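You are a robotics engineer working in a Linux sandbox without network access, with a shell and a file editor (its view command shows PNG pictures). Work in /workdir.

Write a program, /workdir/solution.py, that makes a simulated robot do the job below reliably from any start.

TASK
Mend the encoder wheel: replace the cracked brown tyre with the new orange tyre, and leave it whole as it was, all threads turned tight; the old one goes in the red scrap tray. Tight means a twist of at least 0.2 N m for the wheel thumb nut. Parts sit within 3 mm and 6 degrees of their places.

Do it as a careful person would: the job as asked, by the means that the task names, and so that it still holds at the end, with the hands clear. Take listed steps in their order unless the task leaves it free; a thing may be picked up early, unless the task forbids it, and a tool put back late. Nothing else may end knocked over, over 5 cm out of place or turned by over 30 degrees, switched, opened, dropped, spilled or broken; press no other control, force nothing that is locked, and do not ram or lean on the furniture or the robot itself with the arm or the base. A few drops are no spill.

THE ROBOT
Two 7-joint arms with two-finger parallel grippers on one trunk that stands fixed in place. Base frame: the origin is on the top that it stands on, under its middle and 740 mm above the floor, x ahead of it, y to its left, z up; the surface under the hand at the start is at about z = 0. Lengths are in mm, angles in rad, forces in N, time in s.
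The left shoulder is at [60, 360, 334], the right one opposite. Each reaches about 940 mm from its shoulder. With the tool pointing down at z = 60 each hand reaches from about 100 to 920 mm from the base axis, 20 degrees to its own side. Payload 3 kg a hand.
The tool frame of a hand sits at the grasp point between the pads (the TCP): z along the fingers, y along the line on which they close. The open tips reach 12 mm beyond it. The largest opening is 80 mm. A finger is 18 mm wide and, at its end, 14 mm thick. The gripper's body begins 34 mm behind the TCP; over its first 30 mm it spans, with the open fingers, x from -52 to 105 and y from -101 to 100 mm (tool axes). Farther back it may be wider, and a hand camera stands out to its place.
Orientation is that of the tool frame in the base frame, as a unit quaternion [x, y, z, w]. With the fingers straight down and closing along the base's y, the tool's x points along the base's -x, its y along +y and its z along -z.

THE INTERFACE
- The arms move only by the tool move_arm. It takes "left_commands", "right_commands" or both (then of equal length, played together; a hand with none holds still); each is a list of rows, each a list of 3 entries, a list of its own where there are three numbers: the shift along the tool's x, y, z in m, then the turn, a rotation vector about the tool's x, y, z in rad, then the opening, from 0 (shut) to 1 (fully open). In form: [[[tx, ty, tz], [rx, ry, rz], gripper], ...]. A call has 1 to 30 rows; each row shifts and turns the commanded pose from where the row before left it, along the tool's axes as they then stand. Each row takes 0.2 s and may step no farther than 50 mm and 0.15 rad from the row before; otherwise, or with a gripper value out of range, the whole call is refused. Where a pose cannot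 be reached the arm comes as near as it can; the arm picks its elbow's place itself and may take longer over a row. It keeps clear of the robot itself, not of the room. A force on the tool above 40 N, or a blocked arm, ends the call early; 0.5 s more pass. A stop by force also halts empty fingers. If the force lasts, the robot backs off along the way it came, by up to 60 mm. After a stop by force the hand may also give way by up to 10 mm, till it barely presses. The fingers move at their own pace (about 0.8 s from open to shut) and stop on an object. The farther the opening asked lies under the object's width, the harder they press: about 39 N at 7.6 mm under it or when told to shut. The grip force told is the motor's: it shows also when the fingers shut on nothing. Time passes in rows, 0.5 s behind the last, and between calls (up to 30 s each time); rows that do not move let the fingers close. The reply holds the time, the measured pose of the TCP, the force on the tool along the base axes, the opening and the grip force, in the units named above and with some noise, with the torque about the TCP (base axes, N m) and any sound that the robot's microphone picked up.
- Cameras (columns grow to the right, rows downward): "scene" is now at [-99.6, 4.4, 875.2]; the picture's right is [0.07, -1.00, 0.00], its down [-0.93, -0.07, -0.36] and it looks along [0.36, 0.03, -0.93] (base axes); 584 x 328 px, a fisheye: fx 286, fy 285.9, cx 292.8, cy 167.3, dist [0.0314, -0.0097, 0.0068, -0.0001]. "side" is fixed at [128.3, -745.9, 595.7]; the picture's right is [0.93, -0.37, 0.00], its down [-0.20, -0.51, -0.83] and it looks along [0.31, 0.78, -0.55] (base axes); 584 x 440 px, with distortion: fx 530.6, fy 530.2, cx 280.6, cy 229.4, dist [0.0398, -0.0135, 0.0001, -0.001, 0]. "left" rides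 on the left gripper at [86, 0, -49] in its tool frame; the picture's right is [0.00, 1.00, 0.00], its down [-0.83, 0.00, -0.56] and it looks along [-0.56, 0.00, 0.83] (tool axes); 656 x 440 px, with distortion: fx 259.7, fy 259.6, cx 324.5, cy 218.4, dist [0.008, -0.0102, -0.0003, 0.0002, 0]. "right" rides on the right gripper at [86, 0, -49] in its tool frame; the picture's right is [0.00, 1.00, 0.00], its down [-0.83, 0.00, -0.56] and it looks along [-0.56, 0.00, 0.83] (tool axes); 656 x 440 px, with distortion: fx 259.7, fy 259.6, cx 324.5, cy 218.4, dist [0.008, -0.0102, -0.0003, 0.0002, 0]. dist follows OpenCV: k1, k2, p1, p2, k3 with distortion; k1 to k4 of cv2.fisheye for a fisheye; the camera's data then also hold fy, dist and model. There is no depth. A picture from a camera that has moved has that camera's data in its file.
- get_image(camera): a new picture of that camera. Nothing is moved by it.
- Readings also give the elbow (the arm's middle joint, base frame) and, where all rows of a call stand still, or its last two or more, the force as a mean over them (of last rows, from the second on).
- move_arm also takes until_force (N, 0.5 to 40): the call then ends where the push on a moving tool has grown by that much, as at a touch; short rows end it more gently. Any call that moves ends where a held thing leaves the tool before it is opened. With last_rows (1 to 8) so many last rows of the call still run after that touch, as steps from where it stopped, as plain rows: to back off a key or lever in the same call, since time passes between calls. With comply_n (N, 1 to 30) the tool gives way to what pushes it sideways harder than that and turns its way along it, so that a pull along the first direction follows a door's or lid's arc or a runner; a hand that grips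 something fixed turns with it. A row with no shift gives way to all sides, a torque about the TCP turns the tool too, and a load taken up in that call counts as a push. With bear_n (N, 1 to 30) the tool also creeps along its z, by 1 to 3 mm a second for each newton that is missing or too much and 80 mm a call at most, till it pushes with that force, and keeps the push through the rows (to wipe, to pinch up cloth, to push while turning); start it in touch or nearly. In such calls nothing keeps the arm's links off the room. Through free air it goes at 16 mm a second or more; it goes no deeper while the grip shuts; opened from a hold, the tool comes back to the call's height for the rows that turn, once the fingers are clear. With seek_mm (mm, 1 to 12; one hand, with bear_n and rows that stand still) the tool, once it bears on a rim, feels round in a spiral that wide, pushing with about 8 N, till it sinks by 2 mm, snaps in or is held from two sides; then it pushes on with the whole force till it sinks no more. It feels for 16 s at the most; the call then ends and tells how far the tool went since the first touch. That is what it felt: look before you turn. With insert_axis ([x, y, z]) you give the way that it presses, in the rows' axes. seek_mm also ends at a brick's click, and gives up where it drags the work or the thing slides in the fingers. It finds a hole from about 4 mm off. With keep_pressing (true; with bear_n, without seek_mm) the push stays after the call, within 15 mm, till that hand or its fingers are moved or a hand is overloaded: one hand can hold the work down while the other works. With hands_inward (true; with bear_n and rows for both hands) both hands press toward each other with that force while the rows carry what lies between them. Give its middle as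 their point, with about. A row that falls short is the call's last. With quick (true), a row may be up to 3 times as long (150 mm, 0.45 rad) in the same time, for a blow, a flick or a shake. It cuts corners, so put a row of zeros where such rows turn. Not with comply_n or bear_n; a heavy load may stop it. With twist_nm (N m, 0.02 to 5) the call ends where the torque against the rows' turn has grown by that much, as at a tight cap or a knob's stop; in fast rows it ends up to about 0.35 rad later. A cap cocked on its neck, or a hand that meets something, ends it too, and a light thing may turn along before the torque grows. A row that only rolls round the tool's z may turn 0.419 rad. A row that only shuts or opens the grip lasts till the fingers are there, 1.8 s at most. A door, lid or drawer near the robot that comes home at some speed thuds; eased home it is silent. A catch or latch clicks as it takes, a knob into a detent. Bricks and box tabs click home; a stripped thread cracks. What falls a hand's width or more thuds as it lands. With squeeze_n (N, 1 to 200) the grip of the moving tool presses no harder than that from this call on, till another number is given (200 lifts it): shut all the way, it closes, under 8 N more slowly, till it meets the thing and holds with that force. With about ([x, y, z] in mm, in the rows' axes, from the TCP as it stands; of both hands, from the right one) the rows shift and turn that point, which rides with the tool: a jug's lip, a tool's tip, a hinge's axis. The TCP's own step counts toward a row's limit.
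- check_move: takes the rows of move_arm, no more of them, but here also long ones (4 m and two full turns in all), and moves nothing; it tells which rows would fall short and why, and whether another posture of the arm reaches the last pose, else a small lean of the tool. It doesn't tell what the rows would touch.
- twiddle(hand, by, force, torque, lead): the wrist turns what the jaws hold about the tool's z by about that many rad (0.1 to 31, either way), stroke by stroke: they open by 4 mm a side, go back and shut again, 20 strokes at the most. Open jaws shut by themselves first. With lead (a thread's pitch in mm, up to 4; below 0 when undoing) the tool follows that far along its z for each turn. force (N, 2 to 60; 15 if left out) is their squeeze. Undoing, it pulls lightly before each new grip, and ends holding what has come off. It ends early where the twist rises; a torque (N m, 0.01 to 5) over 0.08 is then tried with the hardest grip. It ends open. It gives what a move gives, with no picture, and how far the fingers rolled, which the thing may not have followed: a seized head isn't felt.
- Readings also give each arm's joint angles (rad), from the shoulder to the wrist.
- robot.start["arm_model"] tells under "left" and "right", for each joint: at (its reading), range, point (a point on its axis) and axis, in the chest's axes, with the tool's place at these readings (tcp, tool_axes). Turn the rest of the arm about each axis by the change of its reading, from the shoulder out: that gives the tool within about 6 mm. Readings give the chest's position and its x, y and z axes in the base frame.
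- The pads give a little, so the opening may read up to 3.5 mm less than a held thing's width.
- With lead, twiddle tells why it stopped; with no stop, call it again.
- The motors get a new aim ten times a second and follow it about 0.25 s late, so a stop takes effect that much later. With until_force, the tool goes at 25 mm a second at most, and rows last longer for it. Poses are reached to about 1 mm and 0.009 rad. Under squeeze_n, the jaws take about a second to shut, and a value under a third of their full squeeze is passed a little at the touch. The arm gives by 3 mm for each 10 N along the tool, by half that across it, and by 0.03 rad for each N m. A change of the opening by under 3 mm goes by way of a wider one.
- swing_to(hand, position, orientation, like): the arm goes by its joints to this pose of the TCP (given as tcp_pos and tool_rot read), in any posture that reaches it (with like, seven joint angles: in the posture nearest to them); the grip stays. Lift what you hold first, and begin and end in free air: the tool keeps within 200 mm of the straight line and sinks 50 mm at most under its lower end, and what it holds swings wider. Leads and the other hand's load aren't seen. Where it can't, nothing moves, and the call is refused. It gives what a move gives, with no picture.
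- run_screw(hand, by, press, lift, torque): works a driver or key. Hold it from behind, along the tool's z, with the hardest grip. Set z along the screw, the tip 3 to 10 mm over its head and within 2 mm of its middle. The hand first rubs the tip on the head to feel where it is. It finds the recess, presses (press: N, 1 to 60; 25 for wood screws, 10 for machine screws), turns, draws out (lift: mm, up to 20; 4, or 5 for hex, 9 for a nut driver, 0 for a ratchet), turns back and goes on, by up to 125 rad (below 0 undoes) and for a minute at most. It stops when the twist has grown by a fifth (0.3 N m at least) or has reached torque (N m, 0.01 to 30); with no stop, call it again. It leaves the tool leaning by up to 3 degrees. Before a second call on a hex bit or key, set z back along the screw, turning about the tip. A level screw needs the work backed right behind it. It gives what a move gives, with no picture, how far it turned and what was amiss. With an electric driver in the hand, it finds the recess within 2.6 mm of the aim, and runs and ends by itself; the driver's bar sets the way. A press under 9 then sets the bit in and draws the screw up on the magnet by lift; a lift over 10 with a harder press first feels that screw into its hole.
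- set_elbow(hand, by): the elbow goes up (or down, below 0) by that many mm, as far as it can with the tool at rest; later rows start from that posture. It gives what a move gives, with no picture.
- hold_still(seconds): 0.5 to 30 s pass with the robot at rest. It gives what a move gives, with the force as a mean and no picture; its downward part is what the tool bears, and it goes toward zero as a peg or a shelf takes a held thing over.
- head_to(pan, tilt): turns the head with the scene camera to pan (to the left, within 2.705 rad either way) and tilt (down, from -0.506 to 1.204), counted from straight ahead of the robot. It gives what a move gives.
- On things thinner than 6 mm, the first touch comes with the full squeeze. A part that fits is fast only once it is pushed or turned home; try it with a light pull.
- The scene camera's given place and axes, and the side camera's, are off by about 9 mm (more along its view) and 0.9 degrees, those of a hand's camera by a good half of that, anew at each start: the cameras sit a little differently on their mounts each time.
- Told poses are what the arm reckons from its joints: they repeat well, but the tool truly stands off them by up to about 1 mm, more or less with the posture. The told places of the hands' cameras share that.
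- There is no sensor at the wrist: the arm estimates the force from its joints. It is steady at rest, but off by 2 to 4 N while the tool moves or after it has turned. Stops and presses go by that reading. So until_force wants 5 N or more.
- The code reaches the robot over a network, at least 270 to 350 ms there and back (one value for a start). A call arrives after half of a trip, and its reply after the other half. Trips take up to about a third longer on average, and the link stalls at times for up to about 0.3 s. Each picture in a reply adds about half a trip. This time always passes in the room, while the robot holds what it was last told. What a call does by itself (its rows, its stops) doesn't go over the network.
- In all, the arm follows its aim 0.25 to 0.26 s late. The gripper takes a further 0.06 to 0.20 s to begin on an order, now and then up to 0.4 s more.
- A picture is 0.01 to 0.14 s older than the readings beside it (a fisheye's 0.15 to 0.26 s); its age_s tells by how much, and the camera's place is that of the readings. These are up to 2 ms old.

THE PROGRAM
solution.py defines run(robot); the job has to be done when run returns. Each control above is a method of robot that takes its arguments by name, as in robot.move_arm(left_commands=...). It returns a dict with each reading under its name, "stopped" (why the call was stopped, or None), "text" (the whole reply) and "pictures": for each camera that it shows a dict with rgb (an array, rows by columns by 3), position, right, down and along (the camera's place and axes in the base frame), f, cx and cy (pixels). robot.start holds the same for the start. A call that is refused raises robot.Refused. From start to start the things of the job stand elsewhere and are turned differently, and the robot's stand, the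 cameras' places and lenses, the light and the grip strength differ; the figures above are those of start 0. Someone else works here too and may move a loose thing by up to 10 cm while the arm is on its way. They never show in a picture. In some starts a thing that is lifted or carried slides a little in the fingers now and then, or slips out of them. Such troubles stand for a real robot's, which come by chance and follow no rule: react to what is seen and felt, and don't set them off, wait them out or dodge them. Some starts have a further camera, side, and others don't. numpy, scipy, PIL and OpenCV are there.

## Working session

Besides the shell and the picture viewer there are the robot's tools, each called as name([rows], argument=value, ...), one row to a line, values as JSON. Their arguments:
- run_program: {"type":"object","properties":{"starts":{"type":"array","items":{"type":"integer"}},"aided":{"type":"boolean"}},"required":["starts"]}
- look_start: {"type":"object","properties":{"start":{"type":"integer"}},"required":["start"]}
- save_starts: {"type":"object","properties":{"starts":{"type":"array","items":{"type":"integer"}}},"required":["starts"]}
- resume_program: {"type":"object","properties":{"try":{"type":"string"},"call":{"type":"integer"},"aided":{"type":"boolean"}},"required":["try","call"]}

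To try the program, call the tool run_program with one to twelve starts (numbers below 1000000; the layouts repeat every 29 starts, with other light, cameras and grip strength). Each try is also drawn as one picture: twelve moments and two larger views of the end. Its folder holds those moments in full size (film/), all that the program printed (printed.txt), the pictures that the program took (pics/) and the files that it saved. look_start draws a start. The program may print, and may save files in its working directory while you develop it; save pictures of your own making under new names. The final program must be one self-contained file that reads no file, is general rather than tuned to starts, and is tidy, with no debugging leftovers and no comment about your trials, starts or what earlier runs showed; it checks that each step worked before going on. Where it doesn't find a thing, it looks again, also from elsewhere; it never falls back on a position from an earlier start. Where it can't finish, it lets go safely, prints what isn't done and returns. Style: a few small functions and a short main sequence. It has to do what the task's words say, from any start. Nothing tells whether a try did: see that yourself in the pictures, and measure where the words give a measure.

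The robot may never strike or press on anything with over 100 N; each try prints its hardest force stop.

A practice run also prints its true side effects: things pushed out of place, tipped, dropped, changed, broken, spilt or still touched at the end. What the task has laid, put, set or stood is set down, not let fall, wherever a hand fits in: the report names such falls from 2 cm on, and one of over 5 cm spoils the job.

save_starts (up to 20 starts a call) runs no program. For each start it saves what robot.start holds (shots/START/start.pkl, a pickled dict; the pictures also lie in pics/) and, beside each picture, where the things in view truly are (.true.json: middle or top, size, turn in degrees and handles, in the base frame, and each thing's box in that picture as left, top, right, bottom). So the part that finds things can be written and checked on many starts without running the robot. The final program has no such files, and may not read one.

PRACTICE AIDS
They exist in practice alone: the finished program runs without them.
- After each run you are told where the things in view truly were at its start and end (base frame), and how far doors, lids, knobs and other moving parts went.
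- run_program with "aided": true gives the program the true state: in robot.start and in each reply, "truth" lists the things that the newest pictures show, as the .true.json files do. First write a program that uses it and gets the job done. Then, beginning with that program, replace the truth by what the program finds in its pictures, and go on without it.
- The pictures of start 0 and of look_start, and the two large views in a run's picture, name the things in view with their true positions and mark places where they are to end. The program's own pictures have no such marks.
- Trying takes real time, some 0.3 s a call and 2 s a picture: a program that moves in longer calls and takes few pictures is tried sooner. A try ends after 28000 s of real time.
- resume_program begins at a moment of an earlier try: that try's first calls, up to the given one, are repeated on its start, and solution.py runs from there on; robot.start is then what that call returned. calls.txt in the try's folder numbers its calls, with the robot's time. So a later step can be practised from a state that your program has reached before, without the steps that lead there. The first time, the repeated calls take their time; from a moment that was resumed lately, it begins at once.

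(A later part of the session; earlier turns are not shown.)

```bash
cd /workdir; mkdir -p dev; cat > dev/list.py <<'E'
import json,glob,pickle,sys
import numpy as np, cv2
for i in range(29):
    th={}
    for f in glob.glob(f'shots/{i}/pics/*.true.json'):
        for t in json.load(open(f))['things']:
            th[t['name']+str(t.get('centre'))]=t
    try: s=pickle.load(open(f'shots/{i}/start.pkl','rb'))
    except: continue
    print('==',i,list(s['pictures']),s['left_tcp_pos'],s['right_tcp_pos'],s['head pan, tilt'],s['chest position'], s['pictures']['scene']['position'], s['pictures']['left']['rgb'].shape,s['pictures']['left']['f'])
    for k,t in sorted(th.items()):
        print('   ',t['name'],t.get('centre',t.get('top')),t['size'],t['yaw'],t.get('tilt'))
E
python3 dev/list.py
```

```text
== 0 ['scene', 'right', 'left', 'side'] [553.4, 79.5, 319.8] [458.6, -315.2, 307.9] [0.072, 1.201] [0.0, -0.1, 334.0] [-99.6   4.4 875.2] (440, 656, 3) 259.7
    blue side plate [270.0, -50.0, 91.0] [48.0, 48.0, 14.0] -90.0 0
    core tube [361.0, -625.0, 26.0] [28.0, 28.0, 51.0] -90.0 0
    core tube [365.0, -565.0, 26.0] [28.0, 28.0, 51.0] -90.0 0
    cracked brown tyre [270.0, -50.0, 76.0] [56.0, 56.0, 16.0] -90.0 0
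    leaflet [532.0, -114.0, 133.0] [420.0, 193.0, 265.0] -84.0 0
    needle holder [295.0, -605.0, 14.0] [140.0, 36.0, 28.0] -90.0 0
    new orange tyre [249.0, 197.0, 8.0] [56.0, 56.0, 16.0] 84.0 0
    red scrap tray [320.0, -285.0, 14.0] [130.0, 110.0, 28.0] -90.0 0
    scrap [320.0, -285.0, 4.0] [124.0, 104.0] -90.0 None
    smooth black tyre [385.0, 150.0, 8.0] [56.0, 56.0, 16.0] -90.0 0
    wheel thumb nut [270.0, -50.0, 105.0] [27.0, 27.0, 15.0] -90.0 0
== 1 ['scene', 'right', 'left', 'side'] [623.0, 36.8, 329.3] [466.3, -406.7, 388.6] [-0.349, 1.201] [0.0, -0.2, 333.9] [-103.1  -20.8  875.2] (440, 656, 3) 259.7
    blue side plate [270.0, -150.0, 91.0] [48.0, 48.0, 14.0] -90.0 0
    cracked brown tyre [270.0, -150.0, 76.0] [56.0, 56.0, 16.0] -90.0 0
    leaflet [548.0, -183.0, 133.0] [420.0, 193.0, 265.0] -90.0 0
    new orange tyre [270.0, 131.0, 8.0] [56.0, 56.0, 16.0] -165.0 0
    red scrap tray [374.0, -74.0, 14.0] [130.0, 110.0, 28.0] -91.0 0
    scrap [374.0, -74.0, 4.0] [124.0, 104.0] -91.0 None
    smooth black tyre [385.0, 50.0, 8.0] [56.0, 56.0, 16.0] -90.0 0
    wheel thumb nut [270.0, -150.0, 105.0] [27.0, 27.0, 15.0] -90.0 0
== 2 ['scene', 'right', 'left', 'side'] [487.6, 462.3, 320.1] [484.5, -28.9, 297.5] [-0.351, 0.796] [-0.1, 0.0, 334.0] [-75.7 -30.8 906. ] (440, 656, 3) 259.7
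    blue side plate [220.0, 150.0, 91.0] [48.0, 48.0, 14.0] -90.0 0
    cracked brown tyre [220.0, 150.0, 76.0] [56.0, 56.0, 16.0] -90.0 0
    leaflet [520.0, 253.0, 133.0] [420.0, 193.0, 265.0] -88.0 0
    new orange tyre [336.0, 208.0, 8.0] [56.0, 56.0, 16.0] 110.0 0
    red scrap tray [270.0, -85.0, 14.0] [130.0, 110.0, 28.0] -90.0 0
    scrap [270.0, -85.0, 4.0] [124.0, 104.0] -90.0 None
    smooth black tyre [335.0, 350.0, 8.0] [56.0, 56.0, 16.0] -90.0 0
    wheel thumb nut [220.0, 150.0, 105.0] [27.0, 27.0, 15.0] -90.0 0
== 3 ['scene', 'right', 'left', 'side'] [456.6, 492.2, 343.0] [555.3, -70.7, 317.0] [0.25, 1.201] [0.1, 0.1, 334.1] [-101.3   15.   875.2] (440, 656, 3) 259.7
    blue side plate [220.0, 100.0, 91.0] [48.0, 48.0, 14.0] -90.0 0
    cracked brown tyre [220.0, 100.0, 76.0] [56.0, 56.0, 16.0] -90.0 0
    leaflet [489.0, 208.0, 133.0] [420.0, 193.0, 265.0] -91.0 0
    new orange tyre [67.0, 198.0, 8.0] [56.0, 56.0, 16.0] 93.0 0
    red scrap tray [270.0, -135.0, 14.0] [130.0, 110.0, 28.0] -90.0 0
    scrap [270.0, -135.0, 4.0] [124.0, 104.0] -90.0 None
    smooth black tyre [335.0, 300.0, 8.0] [56.0, 56.0, 16.0] -90.0 0
    wheel thumb nut [220.0, 100.0, 105.0] [27.0, 27.0, 15.0] -90.0 0
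== 4 ['scene', 'right', 'left', 'side'] [478.8, 77.4, 382.0] [500.6, -261.8, 303.7] [-0.489, 0.883] [0.2, -0.0, 334.1] [-80.3 -42.4 891.4] (440, 656, 3) 259.7
    blue side plate [270.0, -50.0, 91.0] [48.0, 48.0, 14.0] -90.0 0
    core tube [365.0, -565.0, 26.0] [28.0, 28.0, 51.0] -90.0 0
    cracked brown tyre [270.0, -50.0, 76.0] [56.0, 56.0, 16.0] -90.0 0
    leaflet [576.0, 23.0, 133.0] [420.0, 193.0, 265.0] -91.0 0
    new orange tyre [159.0, 204.0, 8.0] [56.0, 56.0, 16.0] 177.0 0
    red scrap tray [320.0, -285.0, 14.0] [130.0, 110.0, 28.0] -90.0 0
    scrap [320.0, -285.0, 4.0] [124.0, 104.0] -90.0 None
    smooth black tyre [385.0, 150.0, 8.0] [56.0, 56.0, 16.0] -90.0 0
    wheel thumb nut [270.0, -50.0, 105.0] [27.0, 27.0, 15.0] -90.0 0
== 5 ['scene', 'right', 'left', 'side'] [539.6, 394.9, 311.7] [551.6, -94.8, 301.7] [-0.545, 1.201] [-0.0, 0.2, 334.0] [-108.2  -31.5  875.3] (440, 656, 3) 259.7
    blue side plate [220.0, 50.0, 91.0] [48.0, 48.0, 14.0] -90.0 0
    cracked brown tyre [220.0, 50.0, 76.0] [56.0, 56.0, 16.0] -90.0 0
    leaflet [506.0, -49.0, 133.0] [420.0, 193.0, 265.0] -84.0 0
    new orange tyre [229.0, 256.0, 8.0] [56.0, 56.0, 16.0] 67.0 0
    red scrap tray [270.0, -185.0, 14.0] [130.0, 110.0, 28.0] -90.0 0
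    scrap [270.0, -185.0, 4.0] [124.0, 104.0] -90.0 None
    smooth black tyre [335.0, 250.0, 8.0] [56.0, 56.0, 16.0] -90.0 0
    wheel thumb nut [220.0, 50.0, 105.0] [27.0, 27.0, 15.0] -90.0 0
== 6 ['scene', 'right', 'left', 'side'] [564.9, 392.5, 302.7] [589.9, -160.5, 300.9] [0.014, 0.782] [-0.0, -0.0, 334.0] [-69.5   1.2 907.4] (440, 656, 3) 259.7
    blue side plate [220.0, 50.0, 91.0] [48.0, 48.0, 14.0] -90.0 0
    cracked brown tyre [220.0, 50.0, 76.0] [56.0, 56.0, 16.0] -90.0 0
    leaflet [478.0, -48.0, 133.0] [420.0, 193.0, 265.0] -87.0 0
    new orange tyre [234.0, 198.0, 8.0] [56.0, 56.0, 16.0] 41.0 0
    red scrap tray [270.0, -185.0, 14.0] [130.0, 110.0, 28.0] -90.0 0
    scrap [270.0, -185.0, 4.0] [124.0, 104.0] -90.0 None
    smooth black tyre [335.0, 250.0, 8.0] [56.0, 56.0, 16.0] -90.0 0
    wheel thumb nut [220.0, 50.0, 105.0] [27.0, 27.0, 15.0] -90.0 0
== 7 ['scene', 'right', 'left', 'side'] [635.2, 198.5, 324.9] [520.0, -417.6, 382.3] [0.468, 1.201] [-0.1, 0.0, 333.8] [-105.9   27.2  875.3] (440, 656, 3) 259.7
    blue side plate [270.0, -50.0, 91.0] [48.0, 48.0, 14.0] -90.0 0
    core tube [361.0, -625.0, 26.0] [28.0, 28.0, 51.0] -90.0 0
    core tube [365.0, -565.0, 26.0] [28.0, 28.0, 51.0] -90.0 0
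    cracked brown tyre [270.0, -50.0, 76.0] [56.0, 56.0, 16.0] -90.0 0
    leaflet [540.0, -28.0, 133.0] [420.0, 193.0, 265.0] -86.0 0
    new orange tyre [138.0, 184.0, 8.0] [56.0, 56.0, 16.0] -109.0 0
    plunger needle [295.0, -560.0, 29.0] [12.0, 12.0, 50.0] -90.0 0
    red scrap tray [320.0, -285.0, 14.0] [130.0, 110.0, 28.0] -90.0 0
    scrap [320.0, -285.0, 4.0] [124.0, 104.0] -90.0 None
    smooth black tyre [385.0, 150.0, 8.0] [56.0, 56.0, 16.0] -90.0 0
    wheel thumb nut [270.0, -50.0, 105.0] [27.0, 27.0, 15.0] -90.0 0
== 8 ['scene', 'right', 'left', 'side'] [413.4, 434.1, 394.6] [485.2, 14.2, 321.0] [0.504, 1.161] [0.0, -0.1, 334.0] [-104.1   30.9  877.7] (440, 656, 3) 259.7
    blue side plate [220.0, 100.0, 91.0] [48.0, 48.0, 14.0] -90.0 0
    cracked brown tyre [220.0, 100.0, 76.0] [56.0, 56.0, 16.0] -90.0 0
    leaflet [521.0, 19.0, 133.0] [420.0, 193.0, 265.0] -92.0 0
    new orange tyre [307.0, 384.0, 8.0] [56.0, 56.0, 16.0] -11.0 0
    red scrap tray [270.0, -135.0, 14.0] [130.0, 110.0, 28.0] -90.0 0
    scrap [270.0, -135.0, 4.0] [124.0, 104.0] -90.0 None
    smooth black tyre [335.0, 300.0, 8.0] [56.0, 56.0, 16.0] -90.0 0
    wheel thumb nut [220.0, 100.0, 105.0] [27.0, 27.0, 15.0] -90.0 0
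== 9 ['scene', 'right', 'left', 'side'] [587.2, 48.2, 336.8] [421.6, -300.7, 294.0] [-0.695, 1.178] [0.1, 0.1, 333.8] [-112.   -40.1  876.6] (440, 656, 3) 259.7
    blue side plate [270.0, -50.0, 91.0] [48.0, 48.0, 14.0] -90.0 0
    core tube [361.0, -625.0, 26.0] [28.0, 28.0, 51.0] -90.0 0
    core tube [365.0, -565.0, 26.0] [28.0, 28.0, 51.0] -90.0 0
    cracked brown tyre [270.0, -50.0, 76.0] [56.0, 56.0, 16.0] -90.0 0
    leaflet [559.0, -129.0, 133.0] [420.0, 193.0, 265.0] -93.0 0
    needle holder [295.0, -605.0, 14.0] [140.0, 36.0, 28.0] -90.0 0
    new orange tyre [225.0, 119.0, 8.0] [56.0, 56.0, 16.0] -40.0 0
    plunger needle [295.0, -560.0, 29.0] [12.0, 12.0, 50.0] -90.0 0
    plunger needle [295.0, -605.0, 29.0] [12.0, 12.0, 50.0] -90.0 0
    red scrap tray [320.0, -285.0, 14.0] [130.0, 110.0, 28.0] -90.0 0
    scrap [320.0, -285.0, 4.0] [124.0, 104.0] -90.0 None
    smooth black tyre [385.0, 150.0, 8.0] [56.0, 56.0, 16.0] -90.0 0
    wheel thumb nut [270.0, -50.0, 105.0] [27.0, 27.0, 15.0] -90.0 0
== 10 ['scene', 'right', 'left', 'side'] [523.9, 149.7, 351.3] [494.6, -289.5, 354.6] [-0.904, 1.201] [-0.1, -0.1, 333.8] [-122.6  -47.5  875.3] (440, 656, 3) 259.7
    blue side plate [270.0, 0.0, 91.0] [48.0, 48.0, 14.0] -90.0 0
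    core tube [365.0, -515.0, 26.0] [28.0, 28.0, 51.0] -90.0 0
    cracked brown tyre [270.0, 0.0, 76.0] [56.0, 56.0, 16.0] -90.0 0
    leaflet [576.0, 88.0, 133.0] [420.0, 193.0, 265.0] -91.0 0
    new orange tyre [188.0, -20.0, 8.0] [56.0, 56.0, 16.0] 154.0 0
    red scrap tray [320.0, -235.0, 14.0] [130.0, 110.0, 28.0] -90.0 0
    scrap [320.0, -235.0, 4.0] [124.0, 104.0] -90.0 None
    smooth black tyre [385.0, 200.0, 8.0] [56.0, 56.0, 16.0] -90.0 0
    wheel thumb nut [270.0, 0.0, 105.0] [27.0, 27.0, 15.0] -90.0 0
== 11 ['scene', 'right', 'left', 'side'] [537.8, 107.5, 382.5] [594.8, -359.7, 334.9] [0.279, 1.201] [-0.1, -0.2, 334.1] [-101.8   16.7  875.2] (440, 656, 3) 259.7
    blue side plate [270.0, -50.0, 91.0] [48.0, 48.0, 14.0] -90.0 0
    core tube [365.0, -565.0, 26.0] [28.0, 28.0, 51.0] -90.0 0
    cracked brown tyre [270.0, -50.0, 76.0] [56.0, 56.0, 16.0] -90.0 0
    leaflet [548.0, -127.0, 133.0] [420.0, 193.0, 265.0] -101.0 0
    new orange tyre [164.0, 201.0, 8.0] [56.0, 56.0, 16.0] -107.0 0
    red scrap tray [320.0, -285.0, 14.0] [130.0, 110.0, 28.0] -90.0 0
    scrap [320.0, -285.0, 4.0] [124.0, 104.0] -90.0 None
    smooth black tyre [385.0, 150.0, 8.0] [56.0, 56.0, 16.0] -90.0 0
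    wheel thumb nut [270.0, -50.0, 105.0] [27.0, 27.0, 15.0] -90.0 0
== 12 ['scene', 'right', 'left', 'side'] [484.2, 34.3, 297.9] [444.9, -378.1, 381.1] [0.143, 1.201] [0.0, -0.0, 333.9] [-100.1    8.6  875.3] (440, 656, 3) 259.7
    blue side plate [220.0, 0.0, 91.0] [48.0, 48.0, 14.0] -90.0 0
    core tube [311.0, -575.0, 26.0] [28.0, 28.0, 51.0] -90.0 0
    core tube [315.0, -515.0, 26.0] [28.0, 28.0, 51.0] -90.0 0
    cracked brown tyre [220.0, 0.0, 76.0] [56.0, 56.0, 16.0] -90.0 0
    leaflet [500.0, -58.0, 133.0] [420.0, 193.0, 265.0] -89.0 0
    new orange tyre [313.0, -77.0, 8.0] [56.0, 56.0, 16.0] 122.0 0
    plunger needle [245.0, -510.0, 29.0] [12.0, 12.0, 50.0] -90.0 0
    plunger needle [245.0, -555.0, 29.0] [12.0, 12.0, 50.0] -90.0 0
    red scrap tray [270.0, -235.0, 14.0] [130.0, 110.0, 28.0] -90.0 0
    scrap [270.0, -235.0, 4.0] [124.0, 104.0] -90.0 None
    smooth black tyre [335.0, 200.0, 8.0] [56.0, 56.0, 16.0] -90.0 0
    wheel thumb nut [220.0, 0.0, 105.0] [27.0, 27.0, 15.0] -90.0 0
== 13 ['scene', 'right', 'left', 'side'] [534.3, 227.4, 334.0] [527.6, -180.1, 376.6] [0.616, 1.047] [0.1, -0.0, 334.1] [-100.3   42.2  885.5] (440, 656, 3) 259.7
    blue side plate [270.0, 50.0, 91.0] [48.0, 48.0, 14.0] -90.0 0
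    cracked brown tyre [270.0, 50.0, 76.0] [56.0, 56.0, 16.0] -90.0 0
    leaflet [547.0, 116.0, 133.0] [420.0, 193.0, 265.0] -87.0 0
    new orange tyre [141.0, 90.0, 8.0] [56.0, 56.0, 16.0] 16.0 0
    red scrap tray [320.0, -185.0, 14.0] [130.0, 110.0, 28.0] -90.0 0
    scrap [320.0, -185.0, 4.0] [124.0, 104.0] -90.0 None
    smooth black tyre [385.0, 250.0, 8.0] [56.0, 56.0, 16.0] -90.0 0
    wheel thumb nut [270.0, 50.0, 105.0] [27.0, 27.0, 15.0] -90.0 0
== 14 ['scene', 'right', 'left', 'side'] [607.1, 245.7, 320.5] [509.5, -209.8, 342.3] [-0.157, 1.201] [-0.0, -0.0, 334.0] [-100.2   -9.5  875.2] (440, 656, 3) 259.7
    blue side plate [270.0, 0.0, 91.0] [48.0, 48.0, 14.0] -90.0 0
    cracked brown tyre [270.0, 0.0, 76.0] [56.0, 56.0, 16.0] -90.0 0
    leaflet [539.0, -88.0, 133.0] [420.0, 193.0, 265.0] -101.0 0
    new orange tyre [178.0, 125.0, 8.0] [56.0, 56.0, 16.0] -176.0 0
    red scrap tray [320.0, -235.0, 14.0] [130.0, 110.0, 28.0] -90.0 0
    scrap [320.0, -235.0, 4.0] [124.0, 104.0] -90.0 None
    smooth black tyre [385.0, 200.0, 8.0] [56.0, 56.0, 16.0] -90.0 0
    wheel thumb nut [270.0, 0.0, 105.0] [27.0, 27.0, 15.0] -90.0 0
== 15 ['scene', 'right', 'left', 'side'] [495.8, 282.4, 355.9] [566.3, -170.9, 325.7] [-0.62, 0.99] [-0.1, 0.1, 334.0] [-97.  -44.9 889.8] (440, 656, 3) 259.7
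    blue side plate [270.0, 50.0, 91.0] [48.0, 48.0, 14.0] -90.0 0
    cracked brown tyre [270.0, 50.0, 76.0] [56.0, 56.0, 16.0] -90.0 0
    leaflet [562.0, 18.0, 133.0] [420.0, 193.0, 265.0] -96.0 0
    new orange tyre [116.0, 125.0, 8.0] [56.0, 56.0, 16.0] -54.0 0
    red scrap tray [320.0, -185.0, 14.0] [130.0, 110.0, 28.0] -90.0 0
    scrap [320.0, -185.0, 4.0] [124.0, 104.0] -90.0 None
    smooth black tyre [385.0, 250.0, 8.0] [56.0, 56.0, 16.0] -90.0 0
    wheel thumb nut [270.0, 50.0, 105.0] [27.0, 27.0, 15.0] -90.0 0
== 16 ['scene', 'right', 'left', 'side'] [536.2, 378.2, 318.1] [472.9, -108.8, 382.0] [-0.241, 0.855] [0.1, 0.2, 333.8] [-76.2 -20.6 900.8] (440, 656, 3) 259.7
    blue side plate [270.0, 50.0, 91.0] [48.0, 48.0, 14.0] -90.0 0
    cracked brown tyre [270.0, 50.0, 76.0] [56.0, 56.0, 16.0] -90.0 0
    leaflet [579.0, -32.0, 133.0] [420.0, 193.0, 265.0] -92.0 0
    new orange tyre [229.0, 274.0, 8.0] [56.0, 56.0, 16.0] 115.0 0
    red scrap tray [320.0, -185.0, 14.0] [130.0, 110.0, 28.0] -90.0 0
    scrap [320.0, -185.0, 4.0] [124.0, 104.0] -90.0 None
    smooth black tyre [385.0, 250.0, 8.0] [56.0, 56.0, 16.0] -90.0 0
    wheel thumb nut [270.0, 50.0, 105.0] [27.0, 27.0, 15.0] -90.0 0
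== 17 ['scene', 'right', 'left', 'side'] [598.8, 129.6, 396.7] [537.3, -315.4, 324.0] [0.178, 1.201] [-0.1, -0.1, 334.0] [-100.4   10.7  875.2] (440, 656, 3) 259.7
    blue side plate [270.0, -50.0, 91.0] [48.0, 48.0, 14.0] -90.0 0
    core tube [365.0, -565.0, 26.0] [28.0, 28.0, 51.0] -90.0 0
    cracked brown tyre [270.0, -50.0, 76.0] [56.0, 56.0, 16.0] -90.0 0
    leaflet [573.0, 20.0, 133.0] [420.0, 193.0, 265.0] -93.0 0
    new orange tyre [135.0, 250.0, 8.0] [56.0, 56.0, 16.0] -122.0 0
    plunger needle [295.0, -560.0, 29.0] [12.0, 12.0, 50.0] -90.0 0
    red scrap tray [320.0, -285.0, 14.0] [130.0, 110.0, 28.0] -90.0 0
    scrap [320.0, -285.0, 4.0] [124.0, 104.0] -90.0 None
    smooth black tyre [385.0, 150.0, 8.0] [56.0, 56.0, 16.0] -90.0 0
    wheel thumb nut [270.0, -50.0, 105.0] [27.0, 27.0, 15.0] -90.0 0
== 18 ['scene', 'right', 'left', 'side'] [484.7, 244.2, 367.8] [573.2, -211.9, 307.2] [-0.757, 1.148] [0.0, 0.1, 333.9] [-112.8  -44.6  878.5] (440, 656, 3) 259.7
    blue side plate [220.0, 50.0, 91.0] [48.0, 48.0, 14.0] -90.0 0
    cracked brown tyre [220.0, 50.0, 76.0] [56.0, 56.0, 16.0] -90.0 0
    leaflet [520.0, 107.0, 133.0] [420.0, 193.0, 265.0] -87.0 0
    new orange tyre [115.0, 123.0, 8.0] [56.0, 56.0, 16.0] 105.0 0
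    red scrap tray [270.0, -185.0, 14.0] [130.0, 110.0, 28.0] -90.0 0
    scrap [270.0, -185.0, 4.0] [124.0, 104.0] -90.0 None
    smooth black tyre [335.0, 250.0, 8.0] [56.0, 56.0, 16.0] -90.0 0
    wheel thumb nut [220.0, 50.0, 105.0] [27.0, 27.0, 15.0] -90.0 0
== 19 ['scene', 'right', 'left', 'side'] [581.4, 285.1, 323.6] [626.0, -252.8, 293.4] [-0.185, 1.201] [0.0, 0.0, 334.1] [-100.5  -11.2  875.3] (440, 656, 3) 259.7
    blue side plate [270.0, 50.0, 91.0] [48.0, 48.0, 14.0] -90.0 0
    core tube [365.0, -465.0, 26.0] [28.0, 28.0, 51.0] -90.0 0
    cracked brown tyre [270.0, 50.0, 76.0] [56.0, 56.0, 16.0] -90.0 0
    leaflet [529.0, 59.0, 133.0] [420.0, 193.0, 265.0] -90.0 0
    new orange tyre [151.0, 177.0, 8.0] [56.0, 56.0, 16.0] 123.0 0
    red scrap tray [320.0, -185.0, 14.0] [130.0, 110.0, 28.0] -90.0 0
    scrap [320.0, -185.0, 4.0] [124.0, 104.0] -90.0 None
    smooth black tyre [385.0, 250.0, 8.0] [56.0, 56.0, 16.0] -90.0 0
    wheel thumb nut [270.0, 50.0, 105.0] [27.0, 27.0, 15.0] -90.0 0
== 20 ['scene', 'right', 'left', 'side'] [610.7, 261.3, 305.6] [469.2, -295.3, 334.3] [-0.531, 1.201] [0.0, -0.0, 333.9] [-107.7  -30.6  875.3] (440, 656, 3) 259.7
    blue side plate [270.0, 0.0, 91.0] [48.0, 48.0, 14.0] -90.0 0
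    core tube [361.0, -575.0, 26.0] [28.0, 28.0, 51.0] -90.0 0
    core tube [365.0, -515.0, 26.0] [28.0, 28.0, 51.0] -90.0 0
    cracked brown tyre [270.0, 0.0, 76.0] [56.0, 56.0, 16.0] -90.0 0
    leaflet [561.0, -14.0, 133.0] [420.0, 193.0, 265.0] -96.0 0
    needle holder [295.0, -555.0, 14.0] [140.0, 36.0, 28.0] -90.0 0
    new orange tyre [149.0, 135.0, 8.0] [56.0, 56.0, 16.0] 106.0 0
    plunger needle [295.0, -510.0, 29.0] [12.0, 12.0, 50.0] -90.0 0
    plunger needle [295.0, -555.0, 29.0] [12.0, 12.0, 50.0] -90.0 0
    red scrap tray [320.0, -235.0, 14.0] [130.0, 110.0, 28.0] -90.0 0
    scrap [320.0, -235.0, 4.0] [124.0, 104.0] -90.0 None
    smooth black tyre [385.0, 200.0, 8.0] [56.0, 56.0, 16.0] -90.0 0
    wheel thumb nut [270.0, 0.0, 105.0] [27.0, 27.0, 15.0] -90.0 0
== 21 ['scene', 'right', 'left', 'side'] [518.9, 335.1, 367.0] [532.6, -172.5, 304.5] [0.628, 1.201] [-0.0, -0.1, 334.1] [-111.    35.6  875.2] (440, 656, 3) 259.7
    blue side plate [270.0, 50.0, 91.0] [48.0, 48.0, 14.0] -90.0 0
    core tube [365.0, -465.0, 26.0] [28.0, 28.0, 51.0] -90.0 0
    cracked brown tyre [270.0, 50.0, 76.0] [56.0, 56.0, 16.0] -90.0 0
    leaflet [534.0, 15.0, 133.0] [420.0, 193.0, 265.0] -91.0 0
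    new orange tyre [218.0, 201.0, 8.0] [56.0, 56.0, 16.0] 46.0 0
    red scrap tray [320.0, -185.0, 14.0] [130.0, 110.0, 28.0] -90.0 0
    scrap [320.0, -185.0, 4.0] [124.0, 104.0] -90.0 None
    smooth black tyre [385.0, 250.0, 8.0] [56.0, 56.0, 16.0] -90.0 0
    wheel thumb nut [270.0, 50.0, 105.0] [27.0, 27.0, 15.0] -90.0 0
== 22 ['scene', 'right', 'left', 'side'] [517.7, 258.8, 366.9] [492.2, -159.8, 320.0] [0.035, 1.201] [-0.1, 0.1, 334.1] [-99.5   2.  875.3] (440, 656, 3) 259.7
    blue side plate [270.0, 50.0, 91.0] [48.0, 48.0, 14.0] -90.0 0
    core tube [365.0, -465.0, 26.0] [28.0, 28.0, 51.0] -90.0 0
    cracked brown tyre [270.0, 50.0, 76.0] [56.0, 56.0, 16.0] -90.0 0
    leaflet [505.0, -12.0, 133.0] [420.0, 193.0, 265.0] -90.0 0
    new orange tyre [117.0, 114.0, 8.0] [56.0, 56.0, 16.0] 58.0 0
    red scrap tray [320.0, -185.0, 14.0] [130.0, 110.0, 28.0] -90.0 0
    scrap [320.0, -185.0, 4.0] [124.0, 104.0] -90.0 None
    smooth black tyre [385.0, 250.0, 8.0] [56.0, 56.0, 16.0] -90.0 0
    wheel thumb nut [270.0, 50.0, 105.0] [27.0, 27.0, 15.0] -90.0 0
== 23 ['scene', 'right', 'left', 'side'] [560.0, 271.3, 333.5] [567.9, -256.4, 301.4] [-0.773, 0.916] [-0.2, -0.1, 334.1] [-101.   -57.6  895.7] (440, 656, 3) 259.7
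    blue side plate [270.0, 50.0, 91.0] [48.0, 48.0, 14.0] -90.0 0
    core tube [361.0, -525.0, 26.0] [28.0, 28.0, 51.0] -90.0 0
    core tube [365.0, -465.0, 26.0] [28.0, 28.0, 51.0] -90.0 0
    cracked brown tyre [270.0, 50.0, 76.0] [56.0, 56.0, 16.0] -90.0 0
    leaflet [571.0, -9.0, 133.0] [420.0, 193.0, 265.0] -94.0 0
    new orange tyre [109.0, 97.0, 8.0] [56.0, 56.0, 16.0] 89.0 0
    plunger needle [295.0, -460.0, 29.0] [12.0, 12.0, 50.0] -90.0 0
    red scrap tray [320.0, -185.0, 14.0] [130.0, 110.0, 28.0] -90.0 0
    scrap [320.0, -185.0, 4.0] [124.0, 104.0] -90.0 None
    smooth black tyre [385.0, 250.0, 8.0] [56.0, 56.0, 16.0] -90.0 0
    wheel thumb nut [270.0, 50.0, 105.0] [27.0, 27.0, 15.0] -90.0 0
== 24 ['scene', 'right', 'left', 'side'] [536.6, 441.6, 359.2] [466.4, -133.2, 376.2] [-0.302, 1.201] [-0.0, -0.0, 334.0] [-102.2  -18.1  875.2] (440, 656, 3) 259.7
    blue side plate [220.0, 50.0, 91.0] [48.0, 48.0, 14.0] -90.0 0
    cracked brown tyre [220.0, 50.0, 76.0] [56.0, 56.0, 16.0] -90.0 0
    leaflet [494.0, 2.0, 133.0] [420.0, 193.0, 265.0] -91.0 0
    new orange tyre [209.0, 265.0, 8.0] [56.0, 56.0, 16.0] 46.0 0
    red scrap tray [270.0, -185.0, 14.0] [130.0, 110.0, 28.0] -90.0 0
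    scrap [270.0, -185.0, 4.0] [124.0, 104.0] -90.0 None
    smooth black tyre [335.0, 250.0, 8.0] [56.0, 56.0, 16.0] -90.0 0
    wheel thumb nut [220.0, 50.0, 105.0] [27.0, 27.0, 15.0] -90.0 0
== 25 ['scene', 'right', 'left', 'side'] [515.0, 162.1, 300.9] [508.0, -236.0, 364.3] [-0.511, 1.201] [-0.1, 0.0, 334.2] [-107.1  -29.6  875.3] (440, 656, 3) 259.7
    blue side plate [270.0, 50.0, 91.0] [48.0, 48.0, 14.0] -90.0 0
    core tube [365.0, -465.0, 26.0] [28.0, 28.0, 51.0] -90.0 0
    cracked brown tyre [270.0, 50.0, 76.0] [56.0, 56.0, 16.0] -90.0 0
    leaflet [583.0, 60.0, 133.0] [420.0, 193.0, 265.0] -89.0 0
    new orange tyre [200.0, -40.0, 8.0] [56.0, 56.0, 16.0] 88.0 0
    plunger needle [295.0, -460.0, 29.0] [12.0, 12.0, 50.0] -90.0 0
    red scrap tray [320.0, -185.0, 14.0] [130.0, 110.0, 28.0] -90.0 0
    scrap [320.0, -185.0, 4.0] [124.0, 104.0] -90.0 None
    smooth black tyre [385.0, 250.0, 8.0] [56.0, 56.0, 16.0] -90.0 0
    wheel thumb nut [270.0, 50.0, 105.0] [27.0, 27.0, 15.0] -90.0 0
== 26 ['scene', 'right', 'left', 'side'] [474.5, 316.6, 380.1] [476.9, -88.5, 325.7] [0.25, 1.044] [-0.0, 0.0, 334.0] [-89.   18.  885.7] (440, 656, 3) 259.7
    blue side plate [170.0, 50.0, 91.0] [48.0, 48.0, 14.0] -90.0 0
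    cracked brown tyre [170.0, 50.0, 76.0] [56.0, 56.0, 16.0] -90.0 0
    leaflet [483.0, 49.0, 133.0] [420.0, 193.0, 265.0] -91.0 0
    new orange tyre [152.0, 264.0, 8.0] [56.0, 56.0, 16.0] -99.0 0
    red scrap tray [220.0, -185.0, 14.0] [130.0, 110.0, 28.0] -90.0 0
    scrap [220.0, -185.0, 4.0] [124.0, 104.0] -90.0 None
    smooth black tyre [285.0, 250.0, 8.0] [56.0, 56.0, 16.0] -90.0 0
    wheel thumb nut [170.0, 50.0, 105.0] [27.0, 27.0, 15.0] -90.0 0
== 27 ['scene', 'right', 'left', 'side'] [558.1, 305.7, 293.6] [541.5, -140.9, 319.3] [0.7, 1.201] [-0.0, -0.1, 334.1] [-113.6   39.   875.3] (440, 656, 3) 259.7
    blue side plate [270.0, 50.0, 91.0] [48.0, 48.0, 14.0] -90.0 0
    cracked brown tyre [270.0, 50.0, 76.0] [56.0, 56.0, 16.0] -90.0 0
    leaflet [572.0, 92.0, 133.0] [420.0, 193.0, 265.0] -87.0 0
    new orange tyre [292.0, 269.0, 8.0] [56.0, 56.0, 16.0] -3.0 0
    red scrap tray [320.0, -185.0, 14.0] [130.0, 110.0, 28.0] -90.0 0
    scrap [320.0, -185.0, 4.0] [124.0, 104.0] -90.0 None
    smooth black tyre [385.0, 250.0, 8.0] [56.0, 56.0, 16.0] -90.0 0
    wheel thumb nut [270.0, 50.0, 105.0] [27.0, 27.0, 15.0] -90.0 0
== 28 ['scene', 'right', 'left', 'side'] [373.0, 530.2, 382.7] [484.9, 12.8, 323.7] [0.237, 1.129] [-0.1, 0.0, 334.0] [-95.3  15.6 879.8] (440, 656, 3) 259.7
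    blue side plate [270.0, 150.0, 91.0] [48.0, 48.0, 14.0] -90.0 0
    cracked brown tyre [270.0, 150.0, 76.0] [56.0, 56.0, 16.0] -90.0 0
    leaflet [560.0, 88.0, 133.0] [420.0, 193.0, 265.0] -92.0 0
    new orange tyre [220.0, 338.0, 8.0] [56.0, 56.0, 16.0] 117.0 0
    red scrap tray [320.0, -85.0, 14.0] [130.0, 110.0, 28.0] -90.0 0
    scrap [320.0, -85.0, 4.0] [124.0, 104.0] -90.0 None
    smooth black tyre [385.0, 350.0, 8.0] [56.0, 56.0, 16.0] -90.0 0
    wheel thumb nut [270.0, 150.0, 105.0] [27.0, 27.0, 15.0] -90.0 0
```

```bash
cd /workdir; cat > dev/mont.py <<'E'
import cv2,numpy as np,sys
def mont(files,cols,out,scale=1):
    ims=[cv2.imread(f) if isinstance(f,str) else f for f in files]
    h=max(i.shape[0] for i in ims);w=max(i.shape[1] for i in ims)
    rows=(len(ims)+cols-1)//cols
    M=np.zeros((rows*h,cols*w,3),np.uint8)
    for k,i in enumerate(ims):
        M[k//cols*h:k//cols*h+i.shape[0],k%cols*w:k%cols*w+i.shape[1]]=i
    if scale!=1: M=cv2.resize(M,None,fx=scale,fy=scale,interpolation=cv2.INTER_AREA if scale<1 else cv2.INTER_CUBIC)
    cv2.imwrite(out,M)
if __name__=='__main__':
    mont(sys.argv[4:],int(sys.argv[2]),sys.argv[1],float(sys.argv[3]))
E
python3 dev/mont.py dev/a.png 3 1 shots/{0,1,2,3,4,5,6,7,8,9,10,11,12,13,14}/pics/000_scene.png
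python3 dev/mont.py dev/b.png 3 1 shots/{0,1,2,3,4,5,10,12,26}/pics/000_side.png
python3 -c "
import cv2
i=cv2.imread('shots/0/pics/000_side.png')[180:340,130:290]
cv2.imwrite('dev/c.png',cv2.resize(i,None,fx=6,fy=6,interpolation=cv2.INTER_CUBIC))"
```

```text
(no output)
```

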